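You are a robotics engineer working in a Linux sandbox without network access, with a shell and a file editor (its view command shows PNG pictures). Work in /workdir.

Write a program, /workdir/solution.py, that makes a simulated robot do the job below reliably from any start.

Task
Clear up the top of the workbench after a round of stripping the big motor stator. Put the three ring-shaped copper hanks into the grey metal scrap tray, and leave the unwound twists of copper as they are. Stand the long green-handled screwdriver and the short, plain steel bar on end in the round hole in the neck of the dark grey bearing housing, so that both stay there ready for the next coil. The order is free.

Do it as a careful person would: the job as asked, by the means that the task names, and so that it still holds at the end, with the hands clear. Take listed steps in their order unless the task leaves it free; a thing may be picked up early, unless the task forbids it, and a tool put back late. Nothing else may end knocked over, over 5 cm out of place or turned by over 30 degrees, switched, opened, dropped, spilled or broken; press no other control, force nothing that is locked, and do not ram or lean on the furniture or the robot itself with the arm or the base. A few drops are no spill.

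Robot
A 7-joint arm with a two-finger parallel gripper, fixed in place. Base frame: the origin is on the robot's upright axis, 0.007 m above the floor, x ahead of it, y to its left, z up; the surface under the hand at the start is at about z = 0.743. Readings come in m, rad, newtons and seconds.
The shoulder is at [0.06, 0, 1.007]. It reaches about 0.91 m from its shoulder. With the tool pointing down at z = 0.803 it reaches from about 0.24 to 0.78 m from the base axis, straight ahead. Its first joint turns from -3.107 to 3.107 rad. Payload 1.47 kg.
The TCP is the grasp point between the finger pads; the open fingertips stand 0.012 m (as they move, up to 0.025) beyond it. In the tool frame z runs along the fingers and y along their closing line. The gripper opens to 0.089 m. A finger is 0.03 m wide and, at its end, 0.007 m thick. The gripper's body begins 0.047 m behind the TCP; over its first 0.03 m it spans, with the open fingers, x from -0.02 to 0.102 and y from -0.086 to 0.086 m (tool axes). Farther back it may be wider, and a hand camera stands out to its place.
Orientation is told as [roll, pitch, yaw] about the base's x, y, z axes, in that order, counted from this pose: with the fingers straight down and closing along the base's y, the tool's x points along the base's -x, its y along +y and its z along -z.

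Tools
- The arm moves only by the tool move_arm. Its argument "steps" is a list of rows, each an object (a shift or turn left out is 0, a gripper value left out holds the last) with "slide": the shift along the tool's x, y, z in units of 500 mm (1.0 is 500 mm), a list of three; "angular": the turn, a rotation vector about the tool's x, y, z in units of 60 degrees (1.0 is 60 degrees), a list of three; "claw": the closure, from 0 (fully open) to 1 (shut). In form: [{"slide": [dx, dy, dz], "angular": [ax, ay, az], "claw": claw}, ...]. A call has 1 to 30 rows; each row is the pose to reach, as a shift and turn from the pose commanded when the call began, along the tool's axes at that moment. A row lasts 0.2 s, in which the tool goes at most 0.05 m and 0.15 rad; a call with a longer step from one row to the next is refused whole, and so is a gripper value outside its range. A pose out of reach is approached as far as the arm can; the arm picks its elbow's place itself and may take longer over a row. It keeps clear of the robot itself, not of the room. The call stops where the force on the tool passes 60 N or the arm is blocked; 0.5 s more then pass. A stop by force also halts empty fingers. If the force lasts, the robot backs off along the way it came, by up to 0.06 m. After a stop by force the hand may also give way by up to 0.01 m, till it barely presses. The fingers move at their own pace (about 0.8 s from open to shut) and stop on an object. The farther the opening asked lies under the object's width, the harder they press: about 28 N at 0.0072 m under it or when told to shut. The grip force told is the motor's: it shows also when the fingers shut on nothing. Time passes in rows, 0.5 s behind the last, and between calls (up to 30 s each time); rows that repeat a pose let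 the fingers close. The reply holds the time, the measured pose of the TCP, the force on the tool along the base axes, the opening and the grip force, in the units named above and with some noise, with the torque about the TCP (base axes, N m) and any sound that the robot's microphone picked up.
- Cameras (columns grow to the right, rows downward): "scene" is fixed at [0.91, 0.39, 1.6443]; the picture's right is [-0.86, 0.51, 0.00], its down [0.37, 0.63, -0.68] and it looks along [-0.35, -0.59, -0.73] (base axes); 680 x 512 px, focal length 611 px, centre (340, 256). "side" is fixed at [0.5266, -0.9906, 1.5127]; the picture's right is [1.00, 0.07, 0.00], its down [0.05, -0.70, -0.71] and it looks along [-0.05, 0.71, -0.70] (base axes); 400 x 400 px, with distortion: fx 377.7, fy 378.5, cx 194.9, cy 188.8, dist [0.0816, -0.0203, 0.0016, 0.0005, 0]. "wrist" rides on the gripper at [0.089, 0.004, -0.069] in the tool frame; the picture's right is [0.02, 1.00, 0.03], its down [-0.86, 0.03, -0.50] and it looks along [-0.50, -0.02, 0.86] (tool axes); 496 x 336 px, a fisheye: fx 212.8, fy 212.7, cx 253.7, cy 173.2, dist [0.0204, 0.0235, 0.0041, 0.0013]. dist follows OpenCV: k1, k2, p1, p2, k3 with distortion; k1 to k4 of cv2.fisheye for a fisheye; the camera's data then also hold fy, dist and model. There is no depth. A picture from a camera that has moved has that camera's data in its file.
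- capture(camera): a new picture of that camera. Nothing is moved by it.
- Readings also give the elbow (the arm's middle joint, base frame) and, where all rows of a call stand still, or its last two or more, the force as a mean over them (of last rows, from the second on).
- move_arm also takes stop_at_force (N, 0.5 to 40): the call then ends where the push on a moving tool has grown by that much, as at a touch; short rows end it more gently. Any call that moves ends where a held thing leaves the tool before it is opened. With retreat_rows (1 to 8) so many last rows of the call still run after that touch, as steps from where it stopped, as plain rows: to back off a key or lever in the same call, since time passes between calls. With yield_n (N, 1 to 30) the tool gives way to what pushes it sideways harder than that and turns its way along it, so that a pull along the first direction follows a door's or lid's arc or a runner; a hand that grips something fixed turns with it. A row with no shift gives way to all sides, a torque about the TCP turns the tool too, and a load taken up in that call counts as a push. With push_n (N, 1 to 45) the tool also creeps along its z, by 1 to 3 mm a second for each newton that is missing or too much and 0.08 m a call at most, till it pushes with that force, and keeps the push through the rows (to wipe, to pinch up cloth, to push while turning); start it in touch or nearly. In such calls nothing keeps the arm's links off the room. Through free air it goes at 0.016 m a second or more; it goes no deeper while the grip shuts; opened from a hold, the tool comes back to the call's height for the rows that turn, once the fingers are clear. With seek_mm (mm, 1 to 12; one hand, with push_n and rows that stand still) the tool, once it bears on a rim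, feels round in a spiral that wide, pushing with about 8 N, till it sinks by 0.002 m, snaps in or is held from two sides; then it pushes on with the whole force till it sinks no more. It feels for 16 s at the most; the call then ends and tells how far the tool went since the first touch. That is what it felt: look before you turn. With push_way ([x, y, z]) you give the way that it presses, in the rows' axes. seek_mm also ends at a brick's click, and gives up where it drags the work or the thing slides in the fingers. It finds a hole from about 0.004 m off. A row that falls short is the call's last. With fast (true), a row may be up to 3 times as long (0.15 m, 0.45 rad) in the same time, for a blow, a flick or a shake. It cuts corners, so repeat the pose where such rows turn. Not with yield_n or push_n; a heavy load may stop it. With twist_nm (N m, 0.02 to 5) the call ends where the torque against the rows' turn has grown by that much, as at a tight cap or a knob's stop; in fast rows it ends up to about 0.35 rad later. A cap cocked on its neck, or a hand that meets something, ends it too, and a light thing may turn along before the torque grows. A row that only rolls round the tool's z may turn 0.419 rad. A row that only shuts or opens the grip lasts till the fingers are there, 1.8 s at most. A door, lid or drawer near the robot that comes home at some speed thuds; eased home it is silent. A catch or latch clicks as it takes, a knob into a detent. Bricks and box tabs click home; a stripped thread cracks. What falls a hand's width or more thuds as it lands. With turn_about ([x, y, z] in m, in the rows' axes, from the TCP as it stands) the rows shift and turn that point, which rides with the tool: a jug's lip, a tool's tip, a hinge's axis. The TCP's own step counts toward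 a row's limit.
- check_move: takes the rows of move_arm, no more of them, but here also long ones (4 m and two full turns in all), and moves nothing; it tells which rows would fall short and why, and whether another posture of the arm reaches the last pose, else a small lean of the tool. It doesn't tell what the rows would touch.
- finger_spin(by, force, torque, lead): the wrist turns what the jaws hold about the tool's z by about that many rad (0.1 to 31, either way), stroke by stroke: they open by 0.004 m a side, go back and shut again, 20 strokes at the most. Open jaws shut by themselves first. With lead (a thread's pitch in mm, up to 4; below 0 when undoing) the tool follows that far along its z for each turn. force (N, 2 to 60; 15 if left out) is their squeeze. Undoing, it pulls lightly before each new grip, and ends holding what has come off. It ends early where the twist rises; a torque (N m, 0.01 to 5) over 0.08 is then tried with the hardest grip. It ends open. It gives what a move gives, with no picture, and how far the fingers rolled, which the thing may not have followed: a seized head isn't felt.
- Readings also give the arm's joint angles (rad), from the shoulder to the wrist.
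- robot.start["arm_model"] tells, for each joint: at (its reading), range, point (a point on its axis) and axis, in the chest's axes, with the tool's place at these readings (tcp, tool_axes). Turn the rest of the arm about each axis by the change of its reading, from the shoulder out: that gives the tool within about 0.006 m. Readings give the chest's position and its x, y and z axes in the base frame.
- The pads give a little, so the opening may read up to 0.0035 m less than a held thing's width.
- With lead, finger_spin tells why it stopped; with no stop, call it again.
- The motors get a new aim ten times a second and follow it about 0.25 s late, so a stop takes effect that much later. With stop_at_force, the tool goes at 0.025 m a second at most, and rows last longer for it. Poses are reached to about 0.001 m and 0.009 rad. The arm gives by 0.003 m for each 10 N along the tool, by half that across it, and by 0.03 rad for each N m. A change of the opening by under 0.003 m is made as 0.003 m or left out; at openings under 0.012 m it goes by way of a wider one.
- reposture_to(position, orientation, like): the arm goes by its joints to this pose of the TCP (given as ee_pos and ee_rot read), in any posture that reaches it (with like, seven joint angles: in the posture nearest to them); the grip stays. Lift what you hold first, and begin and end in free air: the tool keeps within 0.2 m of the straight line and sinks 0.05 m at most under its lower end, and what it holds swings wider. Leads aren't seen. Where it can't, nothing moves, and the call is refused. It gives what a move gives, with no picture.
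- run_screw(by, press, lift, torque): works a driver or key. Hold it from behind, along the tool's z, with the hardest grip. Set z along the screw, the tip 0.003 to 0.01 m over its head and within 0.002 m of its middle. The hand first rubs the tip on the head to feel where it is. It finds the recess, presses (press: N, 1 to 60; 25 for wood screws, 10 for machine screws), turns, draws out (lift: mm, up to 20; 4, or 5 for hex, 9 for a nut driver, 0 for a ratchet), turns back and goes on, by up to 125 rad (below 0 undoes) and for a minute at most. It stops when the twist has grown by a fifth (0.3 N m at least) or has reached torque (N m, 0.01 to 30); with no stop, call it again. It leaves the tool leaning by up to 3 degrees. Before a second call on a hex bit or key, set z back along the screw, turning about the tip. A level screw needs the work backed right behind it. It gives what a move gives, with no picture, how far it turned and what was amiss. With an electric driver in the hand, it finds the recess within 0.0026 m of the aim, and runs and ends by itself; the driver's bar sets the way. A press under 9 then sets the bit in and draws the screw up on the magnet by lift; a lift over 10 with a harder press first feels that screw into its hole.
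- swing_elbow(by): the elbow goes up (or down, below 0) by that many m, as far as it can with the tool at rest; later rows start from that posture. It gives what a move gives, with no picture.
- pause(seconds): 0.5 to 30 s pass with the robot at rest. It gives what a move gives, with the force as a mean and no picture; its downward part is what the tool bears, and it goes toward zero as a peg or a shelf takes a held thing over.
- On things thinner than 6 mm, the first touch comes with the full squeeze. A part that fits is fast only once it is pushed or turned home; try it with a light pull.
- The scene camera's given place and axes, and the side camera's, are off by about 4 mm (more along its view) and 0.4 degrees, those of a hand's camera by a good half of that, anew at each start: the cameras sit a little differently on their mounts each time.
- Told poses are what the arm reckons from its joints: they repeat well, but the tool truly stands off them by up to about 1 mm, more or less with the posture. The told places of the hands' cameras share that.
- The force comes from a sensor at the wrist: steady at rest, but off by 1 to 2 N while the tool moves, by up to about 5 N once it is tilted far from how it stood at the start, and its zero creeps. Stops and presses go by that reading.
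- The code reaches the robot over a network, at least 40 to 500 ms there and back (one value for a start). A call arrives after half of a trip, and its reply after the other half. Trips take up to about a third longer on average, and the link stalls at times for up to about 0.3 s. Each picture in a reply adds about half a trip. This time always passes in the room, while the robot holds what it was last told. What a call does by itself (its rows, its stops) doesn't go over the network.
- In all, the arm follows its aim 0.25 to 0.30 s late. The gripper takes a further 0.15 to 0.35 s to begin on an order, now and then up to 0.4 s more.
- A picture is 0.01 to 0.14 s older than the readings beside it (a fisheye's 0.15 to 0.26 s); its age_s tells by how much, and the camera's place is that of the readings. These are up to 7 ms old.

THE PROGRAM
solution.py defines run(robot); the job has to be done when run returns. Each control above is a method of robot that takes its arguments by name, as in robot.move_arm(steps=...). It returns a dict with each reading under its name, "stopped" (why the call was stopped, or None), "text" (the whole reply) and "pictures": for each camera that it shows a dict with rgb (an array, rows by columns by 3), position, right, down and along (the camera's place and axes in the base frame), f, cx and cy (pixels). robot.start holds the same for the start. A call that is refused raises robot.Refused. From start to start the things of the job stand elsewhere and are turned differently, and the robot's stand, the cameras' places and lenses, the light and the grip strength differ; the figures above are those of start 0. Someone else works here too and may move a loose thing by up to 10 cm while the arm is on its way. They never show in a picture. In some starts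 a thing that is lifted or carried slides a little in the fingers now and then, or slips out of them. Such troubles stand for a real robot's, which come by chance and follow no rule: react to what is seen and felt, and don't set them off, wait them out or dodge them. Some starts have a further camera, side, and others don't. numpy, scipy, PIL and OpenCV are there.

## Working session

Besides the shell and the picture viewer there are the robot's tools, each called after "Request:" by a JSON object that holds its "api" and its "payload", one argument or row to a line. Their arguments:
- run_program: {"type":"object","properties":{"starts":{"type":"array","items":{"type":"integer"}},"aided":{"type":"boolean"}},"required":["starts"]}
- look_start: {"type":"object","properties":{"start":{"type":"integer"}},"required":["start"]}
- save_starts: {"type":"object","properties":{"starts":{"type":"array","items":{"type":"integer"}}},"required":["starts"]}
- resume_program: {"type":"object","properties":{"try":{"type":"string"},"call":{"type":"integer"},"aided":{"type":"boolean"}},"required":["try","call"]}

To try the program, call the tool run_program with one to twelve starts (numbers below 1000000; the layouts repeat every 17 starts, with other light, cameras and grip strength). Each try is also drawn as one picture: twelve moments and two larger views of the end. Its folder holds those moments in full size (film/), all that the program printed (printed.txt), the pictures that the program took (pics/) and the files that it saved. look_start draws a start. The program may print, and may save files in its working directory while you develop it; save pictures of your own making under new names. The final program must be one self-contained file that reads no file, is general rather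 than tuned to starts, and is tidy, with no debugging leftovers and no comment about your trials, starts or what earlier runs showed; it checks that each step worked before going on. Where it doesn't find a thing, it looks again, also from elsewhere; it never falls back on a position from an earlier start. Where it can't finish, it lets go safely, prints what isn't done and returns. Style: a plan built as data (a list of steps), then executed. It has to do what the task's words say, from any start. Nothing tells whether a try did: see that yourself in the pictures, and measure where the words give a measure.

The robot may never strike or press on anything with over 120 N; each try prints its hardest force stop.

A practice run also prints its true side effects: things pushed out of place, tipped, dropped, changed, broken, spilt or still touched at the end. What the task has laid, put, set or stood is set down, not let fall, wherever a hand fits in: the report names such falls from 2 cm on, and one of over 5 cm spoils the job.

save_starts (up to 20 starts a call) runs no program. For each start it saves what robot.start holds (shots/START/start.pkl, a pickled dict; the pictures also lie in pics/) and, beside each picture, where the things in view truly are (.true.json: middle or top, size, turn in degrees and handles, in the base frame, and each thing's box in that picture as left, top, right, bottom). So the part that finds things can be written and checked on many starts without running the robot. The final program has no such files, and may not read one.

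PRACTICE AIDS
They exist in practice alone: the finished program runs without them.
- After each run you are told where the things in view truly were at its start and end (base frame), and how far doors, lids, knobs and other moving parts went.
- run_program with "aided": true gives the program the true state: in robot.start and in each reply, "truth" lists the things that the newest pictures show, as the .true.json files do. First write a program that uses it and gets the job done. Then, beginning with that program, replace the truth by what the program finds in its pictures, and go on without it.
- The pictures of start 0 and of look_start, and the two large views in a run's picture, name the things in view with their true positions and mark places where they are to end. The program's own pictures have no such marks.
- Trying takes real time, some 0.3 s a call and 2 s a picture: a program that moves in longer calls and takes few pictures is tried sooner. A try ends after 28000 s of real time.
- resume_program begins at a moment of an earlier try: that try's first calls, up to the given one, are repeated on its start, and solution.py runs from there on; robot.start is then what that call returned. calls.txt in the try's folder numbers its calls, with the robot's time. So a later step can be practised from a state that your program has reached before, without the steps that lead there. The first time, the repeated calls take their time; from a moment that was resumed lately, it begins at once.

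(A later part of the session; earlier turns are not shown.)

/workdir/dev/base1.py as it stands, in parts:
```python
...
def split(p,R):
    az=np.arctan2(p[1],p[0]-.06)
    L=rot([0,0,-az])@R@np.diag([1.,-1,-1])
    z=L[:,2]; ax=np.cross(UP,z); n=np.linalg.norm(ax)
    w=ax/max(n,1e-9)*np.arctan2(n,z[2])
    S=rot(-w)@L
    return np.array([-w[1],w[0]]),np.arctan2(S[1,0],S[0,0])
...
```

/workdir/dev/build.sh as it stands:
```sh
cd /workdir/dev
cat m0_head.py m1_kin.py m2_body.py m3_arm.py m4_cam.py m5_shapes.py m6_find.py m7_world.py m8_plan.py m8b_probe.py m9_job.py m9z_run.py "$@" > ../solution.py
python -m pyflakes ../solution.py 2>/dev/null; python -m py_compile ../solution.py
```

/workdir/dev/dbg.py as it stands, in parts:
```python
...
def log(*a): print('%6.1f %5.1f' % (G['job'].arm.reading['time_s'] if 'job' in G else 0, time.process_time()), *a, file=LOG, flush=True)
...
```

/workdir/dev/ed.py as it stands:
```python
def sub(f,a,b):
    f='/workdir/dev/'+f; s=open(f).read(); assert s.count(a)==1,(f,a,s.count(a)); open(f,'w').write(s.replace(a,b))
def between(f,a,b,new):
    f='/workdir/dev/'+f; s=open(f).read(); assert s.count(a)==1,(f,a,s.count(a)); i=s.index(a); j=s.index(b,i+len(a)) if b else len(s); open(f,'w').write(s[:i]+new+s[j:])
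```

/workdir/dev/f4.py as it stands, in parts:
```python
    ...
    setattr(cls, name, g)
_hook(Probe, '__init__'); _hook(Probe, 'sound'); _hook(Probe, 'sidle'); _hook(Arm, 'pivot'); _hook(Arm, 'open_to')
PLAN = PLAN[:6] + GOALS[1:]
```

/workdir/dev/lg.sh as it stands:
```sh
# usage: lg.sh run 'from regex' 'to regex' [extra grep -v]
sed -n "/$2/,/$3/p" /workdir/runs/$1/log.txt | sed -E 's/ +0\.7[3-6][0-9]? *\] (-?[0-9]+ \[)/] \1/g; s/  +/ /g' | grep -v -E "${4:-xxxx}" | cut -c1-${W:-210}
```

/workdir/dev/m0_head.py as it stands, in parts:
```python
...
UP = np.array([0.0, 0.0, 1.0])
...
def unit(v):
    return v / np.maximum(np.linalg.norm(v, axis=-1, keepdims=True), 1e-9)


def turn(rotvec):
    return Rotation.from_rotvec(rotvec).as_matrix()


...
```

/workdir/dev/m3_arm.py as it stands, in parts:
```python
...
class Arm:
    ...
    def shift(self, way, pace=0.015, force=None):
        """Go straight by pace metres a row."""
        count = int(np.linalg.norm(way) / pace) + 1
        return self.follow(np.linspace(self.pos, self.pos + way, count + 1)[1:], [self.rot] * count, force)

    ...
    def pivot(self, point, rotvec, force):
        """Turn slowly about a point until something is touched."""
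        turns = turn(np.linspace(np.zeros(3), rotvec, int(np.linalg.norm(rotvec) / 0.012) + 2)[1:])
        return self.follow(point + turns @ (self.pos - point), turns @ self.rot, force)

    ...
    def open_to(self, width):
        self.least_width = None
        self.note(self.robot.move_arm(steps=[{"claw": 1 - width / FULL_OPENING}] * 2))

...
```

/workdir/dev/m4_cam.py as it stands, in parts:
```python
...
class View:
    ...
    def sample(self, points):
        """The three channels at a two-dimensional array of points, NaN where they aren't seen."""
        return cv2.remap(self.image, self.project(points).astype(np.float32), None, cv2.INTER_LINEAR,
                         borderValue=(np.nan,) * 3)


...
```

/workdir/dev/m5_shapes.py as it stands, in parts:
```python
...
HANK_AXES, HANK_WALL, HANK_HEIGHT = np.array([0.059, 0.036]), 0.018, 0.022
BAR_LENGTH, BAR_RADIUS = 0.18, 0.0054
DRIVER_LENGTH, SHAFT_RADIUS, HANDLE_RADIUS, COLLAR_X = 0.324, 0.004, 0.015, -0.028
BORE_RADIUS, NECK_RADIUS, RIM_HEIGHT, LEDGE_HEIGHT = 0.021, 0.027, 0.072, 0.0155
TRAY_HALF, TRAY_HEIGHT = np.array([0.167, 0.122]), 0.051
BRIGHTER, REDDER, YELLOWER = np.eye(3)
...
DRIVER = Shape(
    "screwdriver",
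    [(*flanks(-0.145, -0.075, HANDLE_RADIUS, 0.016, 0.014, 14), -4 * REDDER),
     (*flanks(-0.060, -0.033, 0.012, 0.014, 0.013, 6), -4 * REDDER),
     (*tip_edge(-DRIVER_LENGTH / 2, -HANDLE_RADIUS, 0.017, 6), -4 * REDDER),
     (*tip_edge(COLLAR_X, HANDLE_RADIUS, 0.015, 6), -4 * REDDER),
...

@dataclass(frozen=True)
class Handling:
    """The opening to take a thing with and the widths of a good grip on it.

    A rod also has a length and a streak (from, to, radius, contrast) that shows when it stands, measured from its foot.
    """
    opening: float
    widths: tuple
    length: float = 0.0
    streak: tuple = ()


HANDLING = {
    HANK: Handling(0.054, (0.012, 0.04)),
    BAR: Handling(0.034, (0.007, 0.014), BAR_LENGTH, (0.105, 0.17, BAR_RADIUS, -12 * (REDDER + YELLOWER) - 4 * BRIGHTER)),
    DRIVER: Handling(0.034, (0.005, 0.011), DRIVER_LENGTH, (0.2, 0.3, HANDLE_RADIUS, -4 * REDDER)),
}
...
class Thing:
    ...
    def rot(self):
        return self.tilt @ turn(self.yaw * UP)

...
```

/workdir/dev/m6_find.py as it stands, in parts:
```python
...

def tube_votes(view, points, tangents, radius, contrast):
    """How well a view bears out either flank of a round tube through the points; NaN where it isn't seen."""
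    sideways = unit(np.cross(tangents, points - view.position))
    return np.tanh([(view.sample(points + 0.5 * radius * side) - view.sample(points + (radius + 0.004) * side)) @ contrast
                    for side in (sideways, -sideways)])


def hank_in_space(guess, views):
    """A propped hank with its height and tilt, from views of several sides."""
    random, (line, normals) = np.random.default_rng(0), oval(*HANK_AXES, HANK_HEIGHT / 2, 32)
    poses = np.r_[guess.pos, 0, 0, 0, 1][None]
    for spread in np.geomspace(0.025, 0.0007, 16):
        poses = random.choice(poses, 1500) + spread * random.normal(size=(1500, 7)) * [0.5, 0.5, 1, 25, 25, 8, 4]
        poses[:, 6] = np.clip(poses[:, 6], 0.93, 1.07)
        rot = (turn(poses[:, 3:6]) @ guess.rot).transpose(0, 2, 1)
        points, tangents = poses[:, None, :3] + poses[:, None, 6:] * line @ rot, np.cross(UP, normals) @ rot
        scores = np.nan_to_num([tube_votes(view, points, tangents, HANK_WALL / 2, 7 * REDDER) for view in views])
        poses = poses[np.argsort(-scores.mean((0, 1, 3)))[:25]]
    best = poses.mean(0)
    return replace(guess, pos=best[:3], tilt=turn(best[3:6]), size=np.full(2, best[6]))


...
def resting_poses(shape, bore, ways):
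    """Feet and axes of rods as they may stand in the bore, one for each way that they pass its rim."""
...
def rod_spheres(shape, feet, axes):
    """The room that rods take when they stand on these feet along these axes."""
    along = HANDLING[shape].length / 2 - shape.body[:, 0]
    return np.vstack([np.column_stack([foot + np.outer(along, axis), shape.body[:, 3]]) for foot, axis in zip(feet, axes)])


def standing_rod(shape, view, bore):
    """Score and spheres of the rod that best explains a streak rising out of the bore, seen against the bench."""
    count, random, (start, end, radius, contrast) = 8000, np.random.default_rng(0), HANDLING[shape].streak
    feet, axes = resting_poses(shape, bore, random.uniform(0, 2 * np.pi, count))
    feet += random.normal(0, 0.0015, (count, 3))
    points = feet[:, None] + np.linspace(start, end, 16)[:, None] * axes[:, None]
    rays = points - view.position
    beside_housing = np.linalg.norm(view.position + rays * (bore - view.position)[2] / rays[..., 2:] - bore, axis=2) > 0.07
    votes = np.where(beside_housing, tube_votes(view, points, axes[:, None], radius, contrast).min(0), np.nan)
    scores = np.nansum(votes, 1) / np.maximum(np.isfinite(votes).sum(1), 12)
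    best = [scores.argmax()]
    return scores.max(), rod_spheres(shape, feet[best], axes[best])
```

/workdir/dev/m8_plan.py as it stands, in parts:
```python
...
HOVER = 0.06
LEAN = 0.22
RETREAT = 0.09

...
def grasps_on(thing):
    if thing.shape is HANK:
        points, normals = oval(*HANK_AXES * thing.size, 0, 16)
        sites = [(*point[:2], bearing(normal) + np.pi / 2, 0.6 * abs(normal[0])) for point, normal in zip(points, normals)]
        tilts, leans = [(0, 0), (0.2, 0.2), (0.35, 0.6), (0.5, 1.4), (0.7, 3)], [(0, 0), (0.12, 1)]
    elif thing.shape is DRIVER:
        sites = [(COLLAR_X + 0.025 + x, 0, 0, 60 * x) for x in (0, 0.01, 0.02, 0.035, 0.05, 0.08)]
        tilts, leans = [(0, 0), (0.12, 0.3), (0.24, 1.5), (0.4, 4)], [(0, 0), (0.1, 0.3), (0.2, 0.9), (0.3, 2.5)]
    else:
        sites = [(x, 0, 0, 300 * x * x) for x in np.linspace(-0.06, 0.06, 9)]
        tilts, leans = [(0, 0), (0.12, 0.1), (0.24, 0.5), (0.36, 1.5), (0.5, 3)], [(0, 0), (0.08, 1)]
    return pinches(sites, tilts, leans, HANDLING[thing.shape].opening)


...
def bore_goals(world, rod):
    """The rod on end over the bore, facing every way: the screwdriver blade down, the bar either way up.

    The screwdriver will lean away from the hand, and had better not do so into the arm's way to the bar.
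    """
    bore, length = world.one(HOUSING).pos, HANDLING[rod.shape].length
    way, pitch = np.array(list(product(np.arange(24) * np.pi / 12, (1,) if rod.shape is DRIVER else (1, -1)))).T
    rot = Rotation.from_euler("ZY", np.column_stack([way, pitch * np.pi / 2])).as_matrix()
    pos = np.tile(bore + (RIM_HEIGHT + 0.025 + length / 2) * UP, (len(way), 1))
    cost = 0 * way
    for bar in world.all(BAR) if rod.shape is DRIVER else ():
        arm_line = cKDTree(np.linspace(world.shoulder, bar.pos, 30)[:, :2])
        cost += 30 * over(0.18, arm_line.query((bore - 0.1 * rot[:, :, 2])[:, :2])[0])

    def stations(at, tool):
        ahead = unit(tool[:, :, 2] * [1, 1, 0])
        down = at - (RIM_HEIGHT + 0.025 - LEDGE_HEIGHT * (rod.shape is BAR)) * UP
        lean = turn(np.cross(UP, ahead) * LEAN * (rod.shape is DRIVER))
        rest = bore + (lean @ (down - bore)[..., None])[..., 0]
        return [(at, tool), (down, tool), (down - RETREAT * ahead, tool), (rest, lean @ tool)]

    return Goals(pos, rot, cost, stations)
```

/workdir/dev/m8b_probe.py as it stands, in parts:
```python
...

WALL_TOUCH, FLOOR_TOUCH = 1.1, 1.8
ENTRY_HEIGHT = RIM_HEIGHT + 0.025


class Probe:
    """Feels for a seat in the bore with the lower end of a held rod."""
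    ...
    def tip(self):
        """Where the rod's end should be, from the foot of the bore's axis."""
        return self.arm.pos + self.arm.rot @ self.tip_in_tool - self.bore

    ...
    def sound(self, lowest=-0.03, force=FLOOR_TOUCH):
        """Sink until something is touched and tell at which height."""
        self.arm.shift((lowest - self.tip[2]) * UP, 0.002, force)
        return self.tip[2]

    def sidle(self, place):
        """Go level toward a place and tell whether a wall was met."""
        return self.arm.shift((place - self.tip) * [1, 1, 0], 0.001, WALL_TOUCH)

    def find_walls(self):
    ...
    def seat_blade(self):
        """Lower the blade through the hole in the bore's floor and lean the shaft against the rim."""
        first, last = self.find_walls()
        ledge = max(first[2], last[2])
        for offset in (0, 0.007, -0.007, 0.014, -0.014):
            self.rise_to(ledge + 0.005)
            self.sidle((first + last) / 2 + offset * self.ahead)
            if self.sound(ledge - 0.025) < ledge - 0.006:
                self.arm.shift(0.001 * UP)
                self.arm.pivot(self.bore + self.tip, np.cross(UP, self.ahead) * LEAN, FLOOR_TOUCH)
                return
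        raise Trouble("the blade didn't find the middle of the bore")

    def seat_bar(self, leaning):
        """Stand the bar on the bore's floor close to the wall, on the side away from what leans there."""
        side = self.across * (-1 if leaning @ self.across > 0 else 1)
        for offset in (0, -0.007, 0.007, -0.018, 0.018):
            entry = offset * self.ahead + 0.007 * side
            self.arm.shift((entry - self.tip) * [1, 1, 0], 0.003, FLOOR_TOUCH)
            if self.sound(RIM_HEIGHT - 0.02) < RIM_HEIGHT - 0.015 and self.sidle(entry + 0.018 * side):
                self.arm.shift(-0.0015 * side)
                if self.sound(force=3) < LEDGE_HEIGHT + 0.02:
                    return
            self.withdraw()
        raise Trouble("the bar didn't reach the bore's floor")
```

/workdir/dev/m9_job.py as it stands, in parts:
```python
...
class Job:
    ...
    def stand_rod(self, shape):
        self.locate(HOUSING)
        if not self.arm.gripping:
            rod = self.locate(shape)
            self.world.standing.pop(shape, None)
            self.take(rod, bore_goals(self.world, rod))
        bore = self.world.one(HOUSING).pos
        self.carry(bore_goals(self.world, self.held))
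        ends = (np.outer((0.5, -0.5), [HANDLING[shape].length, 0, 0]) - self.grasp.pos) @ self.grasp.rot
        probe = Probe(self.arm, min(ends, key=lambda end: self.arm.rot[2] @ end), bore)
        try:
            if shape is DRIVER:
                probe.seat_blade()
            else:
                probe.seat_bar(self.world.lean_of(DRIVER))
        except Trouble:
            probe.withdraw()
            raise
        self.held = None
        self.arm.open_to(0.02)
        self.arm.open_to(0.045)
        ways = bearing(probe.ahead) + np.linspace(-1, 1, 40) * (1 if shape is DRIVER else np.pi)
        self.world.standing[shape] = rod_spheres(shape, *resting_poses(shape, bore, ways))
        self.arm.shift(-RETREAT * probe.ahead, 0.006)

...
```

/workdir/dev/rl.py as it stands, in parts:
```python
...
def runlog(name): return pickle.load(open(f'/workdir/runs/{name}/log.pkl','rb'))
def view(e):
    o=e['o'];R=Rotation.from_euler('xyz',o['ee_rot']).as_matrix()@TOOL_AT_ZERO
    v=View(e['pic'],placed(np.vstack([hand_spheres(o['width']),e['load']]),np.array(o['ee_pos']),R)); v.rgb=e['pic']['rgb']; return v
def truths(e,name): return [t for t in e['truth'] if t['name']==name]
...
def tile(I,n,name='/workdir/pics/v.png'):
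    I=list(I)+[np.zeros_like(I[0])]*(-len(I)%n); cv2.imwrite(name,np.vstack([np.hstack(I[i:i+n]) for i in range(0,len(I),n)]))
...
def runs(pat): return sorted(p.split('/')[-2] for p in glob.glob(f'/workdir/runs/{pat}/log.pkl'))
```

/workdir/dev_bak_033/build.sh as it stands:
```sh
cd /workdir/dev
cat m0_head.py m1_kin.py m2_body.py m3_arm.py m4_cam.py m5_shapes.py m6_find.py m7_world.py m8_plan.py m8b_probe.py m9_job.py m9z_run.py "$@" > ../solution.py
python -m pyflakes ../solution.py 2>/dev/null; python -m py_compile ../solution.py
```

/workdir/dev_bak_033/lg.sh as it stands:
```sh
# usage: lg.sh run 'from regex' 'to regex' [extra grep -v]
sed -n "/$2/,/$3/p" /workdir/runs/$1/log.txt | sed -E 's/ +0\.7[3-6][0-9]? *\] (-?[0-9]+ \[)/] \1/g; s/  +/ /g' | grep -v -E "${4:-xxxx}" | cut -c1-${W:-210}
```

```bash
cd /workdir/dev; python - <<'E'
from ed import *
# standing-rod cue
sub('m5_shapes.py','''@dataclass(frozen=True)
class Handling:''','''def greener(sides):
    """How much greener a tube is than what lies on either side of it."""
    return np.tanh(-4 * sides @ REDDER).min(0)


def unlike(sides):
    """How much a tube differs from both its sides in the same way; bright steel takes on any colour."""
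    both = (sides[0] * sides[1]) @ np.square([4, 12, 12])
    return np.tanh(np.sign(both) * np.sqrt(np.abs(both)))


@dataclass(frozen=True)
class Handling:''')
sub('m5_shapes.py','(from, to, radius, contrast)','(from, to, radius, cue)')
sub('m5_shapes.py','(0.105, 0.17, BAR_RADIUS, -12 * (REDDER + YELLOWER) - 4 * BRIGHTER)','(0.08, 0.17, BAR_RADIUS, unlike)')
sub('m5_shapes.py','(0.2, 0.3, HANDLE_RADIUS, -4 * REDDER)','(0.2, 0.3, HANDLE_RADIUS, greener)')
sub('m5_shapes.py','''BORE_RADIUS, NECK_RADIUS''','''LYING_TIP_HEIGHT = 0.005
BORE_RADIUS, NECK_RADIUS''')
between('m6_find.py','def tube_votes','def hank_in_space','''def tube_sides(view, points, tangents, radius):
    """How a round tube through the points differs from what lies on either side of it; NaN where it isn't seen."""
    sideways = unit(np.cross(tangents, points - view.position))
    return np.array([view.sample(points + 0.5 * radius * side) - view.sample(points + (radius + 0.004) * side)
                     for side in (sideways, -sideways)])


''')
sub('m6_find.py','''np.nan_to_num([tube_votes(view, points, tangents, HANK_WALL / 2, 7 * REDDER) for view in views])''','''np.nan_to_num([np.tanh(7 * tube_sides(view, points, tangents, HANK_WALL / 2) @ REDDER) for view in views])''')
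s=open('m6_find.py').read()
s=s[:s.index('def standing_rod')]+'''def standing_rod(shape, view, bore):
    """Score and spheres of the rod that best explains a streak rising out of the bore, seen beside the bore's mouth."""
    count, random, (start, end, radius, cue) = 8000, np.random.default_rng(0), HANDLING[shape].streak
    feet, axes = resting_poses(shape, bore, random.uniform(0, 2 * np.pi, count))
    feet += random.normal(0, 0.0015, (count, 3))
    points = feet[:, None] + np.linspace(start, end, 16)[:, None] * axes[:, None]
    rays, mouth = points - view.position, bore + RIM_HEIGHT * UP - view.position
    beside_mouth = np.linalg.norm(rays * mouth[2] / rays[..., 2:] - mouth, axis=2) > NECK_RADIUS
    votes = np.where(beside_mouth, cue(tube_sides(view, points, axes[:, None], radius)), np.nan)
    scores = np.nansum(votes, 1) / np.maximum(np.isfinite(votes).sum(1), 12)
    best = [scores.argmax()]
    return scores.max(), rod_spheres(shape, feet[best], axes[best])

'''
open('m6_find.py','w').write(s)
# grasp further from the collar, tips on the rod's axis
sub('m8_plan.py','(COLLAR_X + 0.025 + x, 0, 0, 60 * x) for x in (0, 0.01, 0.02, 0.035, 0.05, 0.08)','(COLLAR_X + 0.035 + x, 0, 0, 60 * x) for x in (0, 0.01, 0.025, 0.04, 0.07)')
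sub('m8_plan.py','''    pos = np.tile(bore + (RIM_HEIGHT + 0.025 + length / 2) * UP, (len(way), 1))
''','''    pos = bore + (ENTRY_HEIGHT + length / 2) * UP - LYING_TIP_HEIGHT * rot[:, :, 2]
''')
sub('m8_plan.py','down = at - (RIM_HEIGHT + 0.025 - LEDGE_HEIGHT','down = at - (ENTRY_HEIGHT - LEDGE_HEIGHT')
sub('m8_plan.py','''        lean = turn(np.cross(UP, ahead) * LEAN * (rod.shape is DRIVER))
        rest = bore + (lean @ (down - bore)[..., None])[..., 0]
''','''        lean = turn(np.cross(UP, ahead) * LEAN * (rod.shape is DRIVER))
        rest = bore + (lean @ (down - bore)[..., None])[..., 0] - DUCK * (rod.shape is DRIVER) * UP
''')
sub('m8_plan.py','''LEAN = 0.22
''','''ENTRY_HEIGHT = RIM_HEIGHT + 0.025
LEAN = 0.22
DUCK = 0.012
''')
sub('m8b_probe.py','''ENTRY_HEIGHT = RIM_HEIGHT + 0.025
''','')
sub('m8b_probe.py','''        """Go level toward a place and tell whether a wall was met."""
        return self.arm.shift((place - self.tip) * [1, 1, 0], 0.001, WALL_TOUCH)
''','''        """Go level toward a place and tell whether a wall was met; one near the bore's axis has to be met twice."""
        touched = self.arm.shift((place - self.tip) * [1, 1, 0], 0.001, WALL_TOUCH)
        if touched and np.linalg.norm(self.tip[:2]) < 0.0115:
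            return self.arm.shift((place - self.tip) * [1, 1, 0], 0.001, FLOOR_TOUCH)
        return touched
''')
sub('m8b_probe.py','''                self.arm.shift(0.001 * UP)
                self.arm.pivot(''','''                self.sound(ledge - 0.025, FIRM_TOUCH)
                self.arm.shift(0.001 * UP)
                self.arm.pivot(''')
sub('m8b_probe.py','WALL_TOUCH, FLOOR_TOUCH = 1.1, 1.8','WALL_TOUCH, FLOOR_TOUCH, FIRM_TOUCH = 1.1, 1.8, 3.0')
sub('m8b_probe.py','force=3)','force=FIRM_TOUCH)')
sub('m8b_probe.py','-0.0015 * side','-0.0005 * side')
sub('m8b_probe.py','entry = offset * self.ahead + 0.007 * side','entry = (offset - 0.004 * leaning @ self.ahead) * self.ahead + 0.007 * side')
sub('m9_job.py','''        ends = (np.outer((0.5, -0.5), [HANDLING[shape].length, 0, 0]) - self.grasp.pos) @ self.grasp.rot
        probe = Probe(self.arm, min(ends, key''','''        ends = np.outer((0.5, -0.5), [HANDLING[shape].length, 0, 0]) + LYING_TIP_HEIGHT * UP
        probe = Probe(self.arm, min((ends - self.grasp.pos) @ self.grasp.rot, key''')
sub('m9_job.py','''        self.arm.open_to(0.02)
''','''        self.arm.open_to(0.02)
        if shape is DRIVER:
            self.arm.shift(-DUCK * UP, 0.002)  # so that the handle can't rest on the fingers
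''')
E
grep -n tube_votes m*.py; sed -i "s/_hook(Probe, '__init__'); _hook(Probe, 'sound'); _hook(Probe, 'sidle');/_hook(Probe, 'sound');/" f4.py; sh build.sh dbg.py f4.py
cat > ro.sh <<'E'
cd /workdir/runs; for r in $1*; do echo == $r; grep -E 'ROD|standing s' $r/log.txt | sed -E 's/  +/ /g; s/^ *[0-9.]+ [0-9.]+ //; s/array//g; s/\. / /g; s/\.([],])/\1/g; s/ROD //' | grep -v -E 'tilt 1?[0-9] '; done
E
```

```text
(no output)
```

Request:
{"api": "run_program", "payload": {
  "starts": [221,235,236,237,238],
  "aided": true
}}

```text
start 221: the program ran to its end; ended at 297 s after 140 calls; force stops 0; side effects: none; picture: runs/037_start221/film.png
truly, at the start (base frame, m): tied copper hank middle [0.621, -0.184, 0.755], turned -58.0 degrees; copper scrap tray top [0.831, -0.033, 0.746], turned -132.0 degrees; tied copper hank middle [0.513, -0.286, 0.755], turned -143.0 degrees; tied copper hank middle [0.572, -0.39, 0.755], turned -118.0 degrees; flat screwdriver middle [0.509, -0.519, 0.755], turned 22.0 degrees; bearing housing bore top [0.417, -0.431, 0.758], turned -132.0 degrees; steel bar middle [0.662, -0.358, 0.748], turned -54.0 degrees; bearing housing middle [0.417, -0.431, 0.779], turned -132.0 degrees; pulled copper coil middle [0.765, -0.306, 0.752]; copper scrap tray middle [0.831, -0.033, 0.773], turned -132.0 degrees
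truly, at the end (base frame, m): tied copper hank middle [0.621, -0.184, 0.755], turned -58.0 degrees; copper scrap tray top [0.831, -0.033, 0.746], turned -132.0 degrees; tied copper hank middle [0.513, -0.286, 0.755], turned -143.0 degrees; tied copper hank middle [0.572, -0.39, 0.755], turned -118.0 degrees; flat screwdriver middle [0.422, -0.478, 0.894], turned 97.0 degrees; steel bar middle [0.402, -0.43, 0.849], turned 180.0 degrees; press lever middle [0.242, -0.605, 0.922], turned to -0.0 degrees (shut 0.0, open 100.0); bearing housing middle [0.417, -0.431, 0.779], turned -132.0 degrees; bolt and nut middle [0.309, -0.609, 0.751], turned -158.0 degrees; press ram middle [0.164, -0.666, 0.845], slid to -0.0 (shut 0.0, open 0.038); rubber sealing ring middle [0.388, -0.623, 0.745], turned -132.0 degrees; bolt and nut middle [0.331, -0.641, 0.751], turned -153.0 degrees; 21 mm shim ring middle [0.491, -0.615, 0.745], turned -161.0 degrees; bolt and nut middle [0.349, -0.673, 0.751], turned -149.0 degrees; marker pen middle [0.32, -0.701, 0.751], turned 144.0 degrees; hex nut middle [0.403, -0.706, 0.747], turned -107.0 degrees
truly, parts that move: press lever turns from 0 (shut) to 100 (open) degrees: -0 at the start, -0 to -0 on the way, -0 at the end; press ram slides from 0 (shut) to 38 (open) mm: -0 at the start, -0 to -0 on the way, -0 at the end
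the screwdriver standing in the housing: it has left the fingers
Not done: 3 of 3 hanks in the tray
t=296 pics=21 cpu=14 top=0.7436

start 235: the program ran to its end; ended at 211 s after 117 calls; force stops 0; side effects: none; picture: runs/037_start235/film.png
truly, at the start (base frame, m): tied copper hank middle [0.152, 0.596, 0.768], turned 43.0 degrees; copper scrap tray top [-0.02, 0.776, 0.76], turned -41.0 degrees; tied copper hank middle [0.226, 0.482, 0.768], turned -28.0 degrees; tied copper hank middle [0.356, 0.522, 0.768], turned -47.0 degrees; flat screwdriver middle [0.477, 0.468, 0.769], turned 114.0 degrees; steel bar middle [0.309, 0.614, 0.762], turned 37.0 degrees
truly, at the end (base frame, m): tied copper hank middle [0.152, 0.596, 0.768], turned 43.0 degrees; copper scrap tray top [-0.02, 0.776, 0.76], turned -41.0 degrees; tied copper hank middle [0.226, 0.482, 0.768], turned -28.0 degrees; tied copper hank middle [0.356, 0.522, 0.768], turned -47.0 degrees; flat screwdriver middle [0.428, 0.372, 0.908], turned 177.0 degrees; steel bar middle [0.371, 0.385, 0.863], turned -158.0 degrees; press lever middle [0.565, 0.199, 0.936], turned to -0.0 degrees (shut 0.0, open 100.0); bearing housing middle [0.38, 0.372, 0.793], turned -32.0 degrees; bolt and nut middle [0.599, 0.29, 0.776], turned 115.0 degrees; bolt and nut middle [0.583, 0.237, 0.774], turned 131.0 degrees; press ram middle [0.628, 0.123, 0.859], slid to -0.0 (shut 0.0, open 0.038); rubber sealing ring middle [0.58, 0.346, 0.759], turned -41.0 degrees; 21 mm shim ring middle [0.564, 0.414, 0.759], turned -35.0 degrees; bolt and nut middle [0.631, 0.307, 0.765], turned -58.0 degrees
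truly, parts that move: press lever turns from 0 (shut) to 100 (open) degrees: -0 at the start, -0 to -0 on the way, -0 at the end; press ram slides from 0 (shut) to 38 (open) mm: -0 at the start, -0 to -0 on the way, -0 at the end
Not done: 3 of 3 hanks in the tray
t=211 pics=18 cpu=12 top=0.7577

start 236: the program ran to its end; ended at 217 s after 119 calls; force stops 0; side effects: none; picture: runs/037_start236/film.png
truly, at the start (base frame, m): tied copper hank middle [0.67, 0.275, 0.752], turned 13.0 degrees; copper scrap tray top [0.71, 0.529, 0.744], turned -94.0 degrees; tied copper hank middle [0.643, 0.125, 0.752], turned -82.0 degrees; tied copper hank middle [0.768, 0.087, 0.752], turned -97.0 degrees; flat screwdriver middle [0.789, -0.055, 0.753], turned 59.0 degrees; steel bar middle [0.81, 0.166, 0.747], turned -16.0 degrees; press lever middle [0.63, -0.287, 0.921], turned to -0.0 degrees (shut 0.0, open 100.0); bearing housing middle [0.655, -0.044, 0.778], turned -77.0 degrees
truly, at the end (base frame, m): tied copper hank middle [0.67, 0.275, 0.752], turned 13.0 degrees; copper scrap tray top [0.71, 0.529, 0.744], turned -94.0 degrees; tied copper hank middle [0.643, 0.125, 0.752], turned -82.0 degrees; tied copper hank middle [0.768, 0.087, 0.752], turned -97.0 degrees; flat screwdriver middle [0.693, -0.074, 0.893], turned 142.0 degrees; bearing housing bore top [0.655, -0.044, 0.757], turned -77.0 degrees; steel bar middle [0.643, -0.053, 0.848], turned 164.0 degrees; bearing housing middle [0.655, -0.044, 0.778], turned -77.0 degrees; press lever middle [0.63, -0.287, 0.921], turned to -0.0 degrees (shut 0.0, open 100.0)
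truly, parts that move: press lever turns from 0 (shut) to 100 (open) degrees: -0 at the start, -0 to -0 on the way, -0 at the end; press ram slides from 0 (shut) to 38 (open) mm: -0 at the start, -0 to -0 on the way, -0 at the end
Not done: 3 of 3 hanks in the tray
t=216 pics=18 cpu=11 top=0.7425

start 237: the program ran to its end; ended at 261 s after 124 calls; force stops 0; side effects: none; picture: runs/037_start237/film.png
truly, at the start (base frame, m): tied copper hank middle [0.588, -0.149, 0.761], turned -41.0 degrees; copper scrap tray top [0.771, 0.012, 0.753], turned -131.0 degrees; tied copper hank middle [0.469, -0.252, 0.761], turned -125.0 degrees; tied copper hank middle [0.521, -0.356, 0.761], turned -130.0 degrees; flat screwdriver middle [0.461, -0.481, 0.762], turned 25.0 degrees; bearing housing bore top [0.358, -0.398, 0.766], turned -118.0 degrees; steel bar middle [0.606, -0.315, 0.756], turned -53.0 degrees
truly, at the end (base frame, m): tied copper hank middle [0.588, -0.149, 0.761], turned -41.0 degrees; copper scrap tray top [0.771, 0.012, 0.753], turned -131.0 degrees; tied copper hank middle [0.469, -0.252, 0.761], turned -125.0 degrees; tied copper hank middle [0.521, -0.356, 0.761], turned -130.0 degrees; flat screwdriver middle [0.339, -0.443, 0.902], turned 68.0 degrees; steel bar middle [0.374, -0.399, 0.857], turned 60.0 degrees; press lever middle [0.189, -0.569, 0.93], turned to -0.0 degrees (shut 0.0, open 100.0); bearing housing middle [0.358, -0.398, 0.787], turned -118.0 degrees; bolt and nut middle [0.256, -0.572, 0.759], turned -158.0 degrees; press ram middle [0.112, -0.631, 0.853], slid to -0.0 (shut 0.0, open 0.038); rubber sealing ring middle [0.336, -0.584, 0.753], turned -131.0 degrees; bolt and nut middle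 [0.279, -0.603, 0.759], turned -153.0 degrees; 21 mm shim ring middle [0.408, -0.561, 0.752], turned -104.0 degrees; bolt and nut middle [0.298, -0.635, 0.777], turned 2.0 degrees; marker pen middle [0.269, -0.664, 0.758], turned 145.0 degrees; hex nut middle [0.393, -0.657, 0.755], turned -114.0 degrees
truly, parts that move: press lever turns from 0 (shut) to 100 (open) degrees: -0 at the start, -0 to -0 on the way, -0 at the end; press ram slides from 0 (shut) to 38 (open) mm: -0 at the start, -0 to -0 on the way, -0 at the end; long pliers handle turns from 0 (shut) to 32 (open) degrees: -0 at the start, -0 to -0 on the way, -0 at the end
Not done: 3 of 3 hanks in the tray
t=261 pics=18 cpu=11 top=0.7513

start 238: the program ran to its end; ended at 229 s after 116 calls; force stops 0; side effects: none; picture: runs/037_start238/film.png
truly, at the start (base frame, m): tied copper hank middle [0.621, -0.184, 0.755], turned -58.0 degrees; copper scrap tray top [0.831, -0.032, 0.746], turned -132.0 degrees; tied copper hank middle [0.514, -0.286, 0.755], turned -143.0 degrees; tied copper hank middle [0.572, -0.39, 0.755], turned -118.0 degrees; flat screwdriver middle [0.51, -0.519, 0.755], turned 22.0 degrees; bearing housing bore top [0.417, -0.431, 0.758], turned -132.0 degrees; steel bar middle [0.662, -0.357, 0.748], turned -54.0 degrees; bearing housing middle [0.417, -0.431, 0.779], turned -132.0 degrees
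truly, at the end (base frame, m): tied copper hank middle [0.621, -0.184, 0.755], turned -58.0 degrees; copper scrap tray top [0.831, -0.032, 0.746], turned -132.0 degrees; tied copper hank middle [0.514, -0.286, 0.755], turned -143.0 degrees; tied copper hank middle [0.572, -0.39, 0.755], turned -118.0 degrees; flat screwdriver middle [0.414, -0.48, 0.894], turned 88.0 degrees; steel bar middle [0.433, -0.429, 0.849], turned -129.0 degrees; press lever middle [0.242, -0.605, 0.922], turned to -0.0 degrees (shut 0.0, open 100.0); bearing housing middle [0.417, -0.431, 0.779], turned -132.0 degrees; bolt and nut middle [0.309, -0.609, 0.751], turned -158.0 degrees; press ram middle [0.164, -0.666, 0.845], slid to -0.0 (shut 0.0, open 0.038); rubber sealing ring middle [0.389, -0.623, 0.745], turned -132.0 degrees; bolt and nut middle [0.331, -0.64, 0.751], turned -153.0 degrees; 21 mm shim ring middle [0.491, -0.615, 0.745], turned -161.0 degrees; bolt and nut middle [0.349, -0.673, 0.751], turned -149.0 degrees; marker pen middle [0.32, -0.701, 0.751], turned 144.0 degrees; hex nut middle [0.403, -0.706, 0.747], turned -107.0 degrees
truly, parts that move: press lever turns from 0 (shut) to 100 (open) degrees: -0 at the start, -0 to -0 on the way, -0 at the end; press ram slides from 0 (shut) to 38 (open) mm: -0 at the start, -0 to -0 on the way, -0 at the end
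Not done: 3 of 3 hanks in the tray
t=228 pics=18 cpu=13 top=0.7445
```

```bash
sh /workdir/dev/ro.sh 037
```

```text
== 037_start221
open_to c [ 0 0 11] tilt 35 yaw 63 foot z -16 hous [([ 0, -0])]
open_to c [114 -47 11] tilt 35 yaw 37 foot z -16 hous [([-1, 2])]
open_to c [111 61 12] tilt 26 yaw 90 foot z -13 hous [([-2, 1])]
sound c [ -7 1 161] tilt 89 yaw -168 foot z -1 hous [([-2, 0])] tip [0 0 2]
sound c [ -7 13 177] tilt 89 yaw -164 foot z 15 hous [([-2, 0])] tip [ 0 12 18]
sound c [ -7 -10 177] tilt 89 yaw -170 foot z 15 hous [([-2, 0])] tip [ 0 -11 18]
sound c [ -7 1 161] tilt 89 yaw -169 foot z -1 hous [([-2, 0])] tip [0 0 2]
sound c [ -7 1 161] tilt 89 yaw -170 foot z -1 hous [([-2, 0])] tip [-0 0 2]
pivot c [ 28 0 160] tilt 77 yaw 179 foot z -2 hous [([-2, 0])]
open_to c [ 45 0 150] tilt 69 yaw -179 foot z -7 hous [([-2, 0])]
open_to c [ 45 0 150] tilt 69 yaw -179 foot z -7 hous [([-2, 0])]
standing screwdriver 1.00 way 94 lean 159
sound c [ -3 -7 141] tilt 92 yaw 168 foot z 51 hous [([1, 3])] tip [-4 -7 52]
sound c [ -2 -12 105] tilt 92 yaw 174 foot z 15 hous [([1, 3])] tip [ -3 -12 17]
open_to c [ -0 -12 105] tilt 90 yaw 151 foot z 15 hous [([1, 3])]
open_to c [ -0 -12 105] tilt 90 yaw -90 foot z 15 hous [([1, 3])]
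standing steel bar 0.84 way -42 lean 178
== 037_start235
sound c [ -7 -0 161] tilt 92 yaw -2 foot z -1 hous [([ 4, -0])] tip [-0 -1 -0]
sound c [ -7 13 177] tilt 92 yaw 5 foot z 15 hous [([ 4, -0])] tip [ 0 12 16]
sound c [ -6 -13 177] tilt 92 yaw 6 foot z 15 hous [([ 4, -0])] tip [ 1 -13 16]
sound c [ -7 -0 161] tilt 92 yaw 4 foot z -1 hous [([ 4, -0])] tip [-0 -0 -0]
sound c [ -7 -0 161] tilt 92 yaw 4 foot z -1 hous [([ 4, -0])] tip [-0 -0 -0]
pivot c [ 29 -0 160] tilt 80 yaw -180 foot z -2 hous [([ 4, -0])]
open_to c [ 53 -1 150] tilt 69 yaw 177 foot z -6 hous [([ 5, -0])]
open_to c [ 53 -1 150] tilt 69 yaw 177 foot z -6 hous [([ 5, -0])]
standing screwdriver 1.00 way 178 lean 160
sound c [ -4 8 145] tilt 90 yaw 90 foot z 55 hous [([ 5, -0])] tip [-4 7 52]
sound c [ -4 13 105] tilt 90 yaw 114 foot z 15 hous [([ 5, -0])] tip [-4 13 12]
open_to c [ -4 13 105] tilt 90 yaw -158 foot z 15 hous [([ 5, -0])]
open_to c [ -4 13 105] tilt 90 yaw -158 foot z 15 hous [([ 5, -0])]
standing steel bar 0.95 way -102 lean 176
== 037_start236
sound c [ -7 1 161] tilt 92 yaw -4 foot z -1 hous [([0, 3])] tip [0 0 5]
sound c [ -6 16 177] tilt 92 yaw -4 foot z 15 hous [([0, 3])] tip [ 0 15 21]
sound c [ -7 -9 177] tilt 92 yaw -3 foot z 15 hous [([0, 3])] tip [ -1 -10 21]
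sound c [ -7 4 161] tilt 92 yaw -3 foot z -1 hous [([0, 3])] tip [0 3 5]
sound c [ -7 4 161] tilt 92 yaw -5 foot z -1 hous [([0, 3])] tip [-0 2 5]
pivot c [ 28 4 161] tilt 79 yaw -180 foot z -2 hous [([0, 3])]
open_to c [ 48 4 151] tilt 70 yaw -179 foot z -7 hous [([0, 3])]
open_to c [ 48 4 151] tilt 70 yaw -179 foot z -7 hous [([0, 3])]
standing screwdriver 1.00 way 142 lean 160
sound c [ -4 -7 151] tilt 90 yaw 125 foot z 61 hous [([-2, 2])] tip [-4 -7 52]
sound c [ -4 -14 111] tilt 90 yaw 121 foot z 21 hous [([-2, 2])] tip [ -4 -14 13]
open_to c [ -3 -14 106] tilt 90 yaw 132 foot z 16 hous [([-2, 2])]
open_to c [ -4 -13 106] tilt 90 yaw 142 foot z 16 hous [([-2, 2])]
standing steel bar 0.91 way 113 lean 160
== 037_start237
sound c [ -7 -0 162] tilt 92 yaw -2 foot z -1 hous [([3, 2])] tip [-0 -0 5]
sound c [ -7 15 178] tilt 92 yaw -1 foot z 15 hous [([3, 2])] tip [-0 15 21]
sound c [ -6 -9 178] tilt 92 yaw 0 foot z 15 hous [([3, 2])] tip [-0 -9 21]
sound c [ -6 3 162] tilt 92 yaw -2 foot z -1 hous [([3, 2])] tip [0 3 5]
sound c [ -6 3 162] tilt 92 yaw -3 foot z -1 hous [([3, 2])] tip [0 3 5]
pivot c [ 28 3 161] tilt 79 yaw 179 foot z -1 hous [([3, 2])]
open_to c [ 51 -4 151] tilt 70 yaw 173 foot z -7 hous [([3, 2])]
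open_to c [ 51 -4 151] tilt 70 yaw 173 foot z -7 hous [([3, 2])]
standing screwdriver 1.00 way 68 lean 160
sound c [ -3 6 143] tilt 90 yaw 95 foot z 53 hous [([0, 4])] tip [-4 7 52]
sound c [ -3 20 106] tilt 90 yaw -160 foot z 16 hous [([0, 4])] tip [-3 19 15]
open_to c [ -3 20 106] tilt 90 yaw 17 foot z 16 hous [([0, 4])]
open_to c [ -3 20 106] tilt 90 yaw 165 foot z 16 hous [([0, 4])]
standing steel bar 0.95 way -48 lean 180
== 037_start238
sound c [ -6 0 161] tilt 91 yaw -9 foot z -1 hous [([2, 1])] tip [-0 0 3]
sound c [ -6 15 177] tilt 91 yaw -10 foot z 15 hous [([2, 1])] tip [-0 15 19]
sound c [ -6 -11 177] tilt 91 yaw -7 foot z 15 hous [([2, 1])] tip [ 1 -10 19]
sound c [ -6 1 161] tilt 91 yaw -9 foot z -1 hous [([2, 1])] tip [0 2 3]
sound c [ -6 2 161] tilt 91 yaw -14 foot z -1 hous [([2, 1])] tip [-0 2 3]
pivot c [ 29 1 159] tilt 79 yaw -180 foot z -3 hous [([2, 1])]
open_to c [ 51 -2 150] tilt 70 yaw 178 foot z -8 hous [([2, 1])]
open_to c [ 51 -2 150] tilt 70 yaw 178 foot z -8 hous [([2, 1])]
standing screwdriver 1.00 way 84 lean 160
sound c [ -3 7 142] tilt 90 yaw 124 foot z 52 hous [([-1, 2])] tip [-4 7 52]
sound c [ -3 18 105] tilt 90 yaw 134 foot z 15 hous [([-1, 2])] tip [-4 18 15]
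open_to c [ -3 18 105] tilt 90 yaw 145 foot z 15 hous [([-1, 2])]
open_to c [ -3 18 105] tilt 90 yaw -39 foot z 15 hous [([-1, 2])]
standing steel bar 0.87 way -139 lean 176
```

```bash
cd /workdir/dev; W=200 sh lg.sh 037_start221 'STEP the screwdriver standing' 'sound' 'sightings|ROD|PICTURE' | head -40; grep -l "left the fingers" /workdir/runs/0[23]*/printed.txt | while read f; do echo $(echo $f | cut -d/ -f4) $(grep "left the fingers" $f | cut -c1-14); done
```

```text
 74.1 9.1 ==== STEP the screwdriver standing in the housing
 78.4 9.2 travel [ 0.442 -0.378 0.95 ] z [-0.246 -0.29 -0.925] q [-0.628 0.256 -0.002 1.802 -0.427 1.15 1.675] dq 0.07
 79.8 9.4 confirm [<bearing housing [ 0.414 -0.431] 0 [1. 1.] 0.84> . [[ 0.415 -0.428 1.041]]] -> <bearing housing [ 0.415 -0.429] 0 [1. 1.] 0.85>
 83.2 9.5 travel [ 0.495 -0.462 0.934] z [-0.028 -0.379 -0.925] q [-0.727 0.418 -0.002 1.673 -0.412 0.848 0.982] dq 0.16
 84.6 9.8 confirm [<screwdriver [ 0.504 -0.521] 21 [1.029 1. ] 0.96> . [[ 0.505 -0.518 1.026]]] -> <screwdriver [ 0.504 -0.521] 21 [1.027 1. ] 0.97>
 87.7 10.3 open_to 0.034 0.0339 [0.1, -0.1, 0.2] 
 92.8 10.3 travel [ 0.51 -0.518 0.829] z [ 0. 0. -1.] q [-0.855 0.923 0. 1.06 0. 1.159 -1.228] dq 0.51
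 101.5 10.3 lower [0.0600 0.0060 3 [0. 0. 1.]] -> -0.0016
 104.6 10.3 open_to 0 0.0083 [-0.2, 0.1, 0.1] 
 104.6 10.4 !! None stopped in row 6: the held thing left the tool; the commanded pose is now the measured one
 106.9 10.4 take [<screwdriver [ 0.504 -0.521] 21 [1.027 1. ] 0.97> .] RAISED Trouble('it has left the fingers')
 108.9 10.4 open_to 0.034 0.0339 [0.0, 0.2, -0.2] 
 114.3 10.5 travel [ 0.357 -0.419 0.95 ] z [ 0.352 -0.142 -0.925] q [-1.021 -0.025 0.002 2.232 0.38 0.652 -1.062] dq 0.67
 115.8 10.7 confirm [<bearing housing [ 0.415 -0.429] 0 [1. 1.] 0.85> . [[ 0.412 -0.429 1.041]]] -> <bearing housing [ 0.417 -0.433] 0 [1. 1.] 0.84>
 119.4 10.8 travel [ 0.463 -0.513 0.939] z [ 0.305 -0.09 -0.948] q [-0.961 0.459 0.002 1.593 0.267 0.85 -1.56 ] dq 0.62
 120.8 11.2 confirm [<screwdriver [ 0.503 -0.521] 21 [1.027 1. ] 0.00> . [[ 0.519 -0.47 1.02 ]]] -> <screwdriver [ 0.511 -0.516] 21 [1.029 1. ] 0.83>
 123.5 11.6 open_to 0.034 0.0339 [0.6, 0.3, 0.4] 
 127.1 11.7 travel [ 0.517 -0.512 0.831] z [ 0.036 -0.093 -0.995] q [-0.83 0.821 -0. 1.257 -0.044 0.971 -1.175] dq 0.38
 135.5 11.8 lower [0.0600 0.0060 3 [0. 0. 1.]] -> -0.0018
 138.6 11.8 open_to 0 0.008 [0.4, 0.2, 0.0] 
 141.6 11.8 take [<screwdriver [ 0.511 -0.516] 21 [1.029 1. ] 0.83> .] -> None
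 151.3 12.2 travel [ 0.415 -0.411 0.996] z [ 0.1 -0.995 -0. ] q [-0.519 0.079 -0.004 2.442 -2.1 1.224 -0.526] dq 0.17
 164.3 12.2 sound [] -> 0.0019 tip [ 0. -0. 0.002] [1.1, -0.3, 0.1]
020_start5 stand the scre stand the scre
021_start1 put hank 2 of
021_start6 put hank 1 of
022_start10 put hank 1 of
022_start8 put hank 3 of stand the stee
024_start12 put hank 3 of
025_start24 2 of 3 hanks i
025_start27 2 of 3 hanks i 3 of 3 hanks i
026_start24 1 of 3 hanks i 1 of 3 hanks i 3 of 3 hanks i
027_start19 1 of 3 hanks i
027_start28 3 of 3 hanks i
029_start26 2 of 3 hanks i 2 of 3 hanks i
029_start30 1 of 3 hanks i 3 of 3 hanks i
030_start24 the screwdrive the steel bar
030_start27 the steel bar
031_start208 2 of 3 hanks i 2 of 3 hanks i
031_start210 2 of 3 hanks i 2 of 3 hanks i 3 of 3 hanks i 3 of 3 hanks i
031_start212 1 of 3 hanks i 2 of 3 hanks i 3 of 3 hanks i 3 of 3 hanks i
032_start210 1 of 3 hanks i
032_start219 1 of 3 hanks i
033_start223 the screwdrive
034_start233 3 of 3 hanks i
037_start221 the screwdrive
```

```bash
cd /workdir/runs; for f in $(grep -l "held thing left" */log.txt); do echo $f $(grep -A1 "held thing left" $f | sed -E 's/  +/ /g' | cut -c1-62 | tr '\n' '|'); done
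```

```text
020_start5/log.txt 239.2 19.3 !! None stopped in row 5: the held thing left the | 240.5 19.3 take [<screwdriver [0.682 0.047 0.758] 68 [1.004 1|--| 264.1 23.2 !! None stopped in row 5: the held thing left the | 265.9 23.2 locate [bearing housing] RAISED Trouble('it has le|
021_start1/log.txt 149.9 15.2 !! None stopped in row 6: the held thing left the | 151.5 15.2 take [<hank [0.547 0.183 0.744] 82 [0.952 0.965] 0|
021_start6/log.txt 130.8 15.4 !! None stopped in row 11: the held thing left the| 137.6 15.4 travel [0.323 0.511 0.921] z [-0.253 -0.062 -0.965|
022_start10/log.txt 85.4 12.9 !! None stopped in row 6: the held thing left the t| 87.0 12.9 take [<hank [0.715 0.293 0.745] 13 [0.921 0.965] 0.|
022_start8/log.txt 237.2 19.8 !! None stopped in row 8: the held thing left the | 239.5 19.8 take [<hank [0.676 0.105 0.746] 80 [1.038 1.079] 0|--| 387.9 24.2 !! None stopped in row 7: the held thing left the | 389.6 24.2 take [<steel bar [0.72 0.197 0.746] 169 [1.029 1. |
024_start12/log.txt 176.5 14.1 !! None stopped in row 7: the held thing left the | 180.8 14.1 open_to 0.054 0.0536 [0.2, 0.1, 0.0] |
025_start24/log.txt 178.7 12.9 !! None stopped in row 3: the held thing left the | 180.2 12.9 take [<hank [0.228 0.538 0.754] 5 [0.983 1. ] 0.99| 184.7 13.0 travel [0.295 0.584 1.05 ] z [-0.045 0.23 -0.972] |--| 185.8 14.3 !! None stopped in row 11: the held thing left the| 189.9 14.3 confirm [<scrap tray [0.255 0.656 0.754] 96 [0.963|
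025_start27/log.txt 143.5 12.1 !! None stopped in row 9: the held thing left the | 148.1 12.1 open_to 0.054 0.0535 [-0.9, -0.2, 0.3] |--| 277.1 18.3 !! None stopped in row 5: the held thing left the | 278.5 18.3 take [<hank [0.736 0.244 0.746] 89 [0.94 0.943] 0.|
026_start24/log.txt 106.9 10.5 !! None stopped in row 13: the held thing left the| 109.8 10.5 lower [0.0680 0.0120 4] RAISED Trouble('it has lef|--| 129.4 11.4 !! None stopped in row 8: the held thing left the | 131.9 11.4 take [<hank [0.312 0.573 0.754] 3 [0.968 1.035] 0.|--| 298.9 17.7 !! None stopped in row 8: the held thing left the | 301.4 17.7 take [<hank [0.278 0.442 0.754] 166 [0.962 0.989] |
026_start31/log.txt 393.0 29.9 !! None stopped in row 2: the held thing left the | 395.3 29.9 open_to 0 0.0 [-0.8, -0.1, 2.1] |
027_start19/log.txt 181.7 15.6 !! None stopped in row 7: the held thing left the | 183.9 15.6 take [<hank [ 0.744 -0.203 0.766] 130 [0.943 0.707|
027_start28/log.txt 320.1 23.8 !! None stopped in row 8: the held thing left the | 322.6 23.8 take [<hank [0.709 0.289 0.744] 178 [0.941 0.971] |
029_start25/log.txt 85.0 12.9 !! None stopped in row 2: the held thing left the t| 87.0 12.9 open_to 0 0.0308 [0.7, -0.3, 0.8] |
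029_start26/log.txt 213.7 17.0 !! None stopped in row 8: the held thing left the | 215.7 17.0 take [<hank [0.52 0.083 0.758] 77 [1.048 1.039] 0.|--| 268.3 19.6 !! None stopped in row 8: the held thing left the | 270.6 19.6 take [<hank [0.579 0.371 0.758] 151 [1.021 1.048] |
029_start30/log.txt 86.3 12.8 !! None stopped in row 6: the held thing left the t| 90.3 12.8 open_to 0.054 0.054 [-0.3, -0.3, -0.3] |--| 274.1 23.0 !! None stopped in row 6: the held thing left the | 275.7 23.0 take [<hank [ 0.464 -0.347 0.742] 33 [0.984 0.988]|
029_start31/log.txt 164.7 14.8 !! None stopped in row 2: the held thing left the | 166.8 14.8 open_to 0 0.0223 [-0.2, 1.5, 0.7] |
030_start24/log.txt 125.3 15.3 !! None stopped in row 5: the held thing left the | 126.7 15.3 take [<screwdriver [0.547 0.175 0.754] 126 [1.029 |--| 239.0 18.7 !! None stopped in row 5: the held thing left the | 240.5 18.7 take [<steel bar [0.401 0.316 0.754] 174 [1.028 1.|
030_start27/log.txt 232.8 18.4 !! None stopped in row 6: the held thing left the | 234.4 18.4 take [<steel bar [0.827 0.186 0.745] 167 [1.014 1.|
031_start208/log.txt 120.0 15.4 !! None stopped in row 8: the held thing left the | 122.0 15.4 take [<hank [0.306 0.486 0.742] 114 [0.985 1.009] |--| 147.1 16.9 !! None stopped in row 7: the held thing left the | 151.1 16.9 open_to 0.054 0.0541 [0.3, 0.5, 0.0] |
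031_start210/log.txt 172.6 15.6 !! None stopped in row 8: the held thing left the | 174.7 15.6 take [<hank [0.286 0.499 0.759] 133 [1.06 1.06] 0.|--| 305.1 20.1 !! None stopped in row 6: the held thing left the | 309.1 20.1 open_to 0.054 0.054 [0.2, 0.2, 0.0] |--| 536.5 29.1 !! None stopped in row 8: the held thing left the | 538.5 29.1 take [<hank [0.239 0.565 0.765] 146 [1.026 1.026] |--| 617.4 33.1 !! None stopped in row 8: the held thing left the | 619.7 33.1 take [<hank [0.118 0.585 0.764] 114 [1.028 1.028] |
031_start212/log.txt 109.8 15.0 !! None stopped in row 6: the held thing left the | 111.6 15.0 take [<hank [0.569 0.304 0.746] 3 [1.006 1.059] 0.|--| 185.0 18.3 !! None stopped in row 8: the held thing left the | 187.6 18.3 take [<hank [0.531 0.171 0.746] 90 [1.049 1.046] 0|--| 271.7 21.9 !! None stopped in row 21: the held thing left the| 279.4 21.9 open_to 0.054 0.0543 [0.3, -0.9, -0.1] |--| 303.8 23.3 !! None stopped in row 6: the held thing left the | 305.6 23.3 take [<hank [0.671 0.297 0.746] 137 [1.06 1.059] 0|
032_start210/log.txt 86.7 12.0 !! None stopped in row 12: the held thing left the | 92.0 12.0 open_to 0.054 0.0536 [0.0, -0.1, 0.2] |
032_start219/log.txt 106.8 11.4 !! None stopped in row 5: the held thing left the | 108.2 11.4 take [<hank [0.671 0.276 0.742] 12 [0.942 0.977] 0|
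033_start223/log.txt 237.8 15.0 !! None stopped in row 5: the held thing left the | 239.9 15.0 take [<screwdriver [ 0.516 -0.615 0.743] 17 [1.027|
034_start233/log.txt 138.3 15.0 !! None stopped in row 2: the held thing left the | 140.5 15.0 open_to 0 0.0201 [0.1, 0.4, 0.1] |--| 194.4 17.3 !! None stopped in row 17: the held thing left the| 200.8 17.3 open_to 0.054 0.0536 [0.4, 0.9, -0.9] |
037_start221/log.txt 104.6 10.4 !! None stopped in row 6: the held thing left the | 106.9 10.4 take [<screwdriver [ 0.504 -0.521 0.744] 21 [1.027|
```

```bash
cd /workdir/dev; sh build.sh dbg.py; cat > fin.py <<'E'
"""End state of each run from the last logged truth."""
from rl import *
for r in runs(sys.argv[1]):
    L=runlog(r);last={}
    for e in L:
        for n in ('flat screwdriver','steel bar'):
            if truths(e,n): last[n]=truths(e,n)[0]
    log=open(f'/workdir/runs/{r}/log.txt').read().split('\n')
    print(r,[(90-t['tilt']) for t in last.values()],[l.split()[-5] for l in log if ' standing s' in l and 'way' in l],sum('!!' in l for l in log))
E
```

```text
(no output)
```

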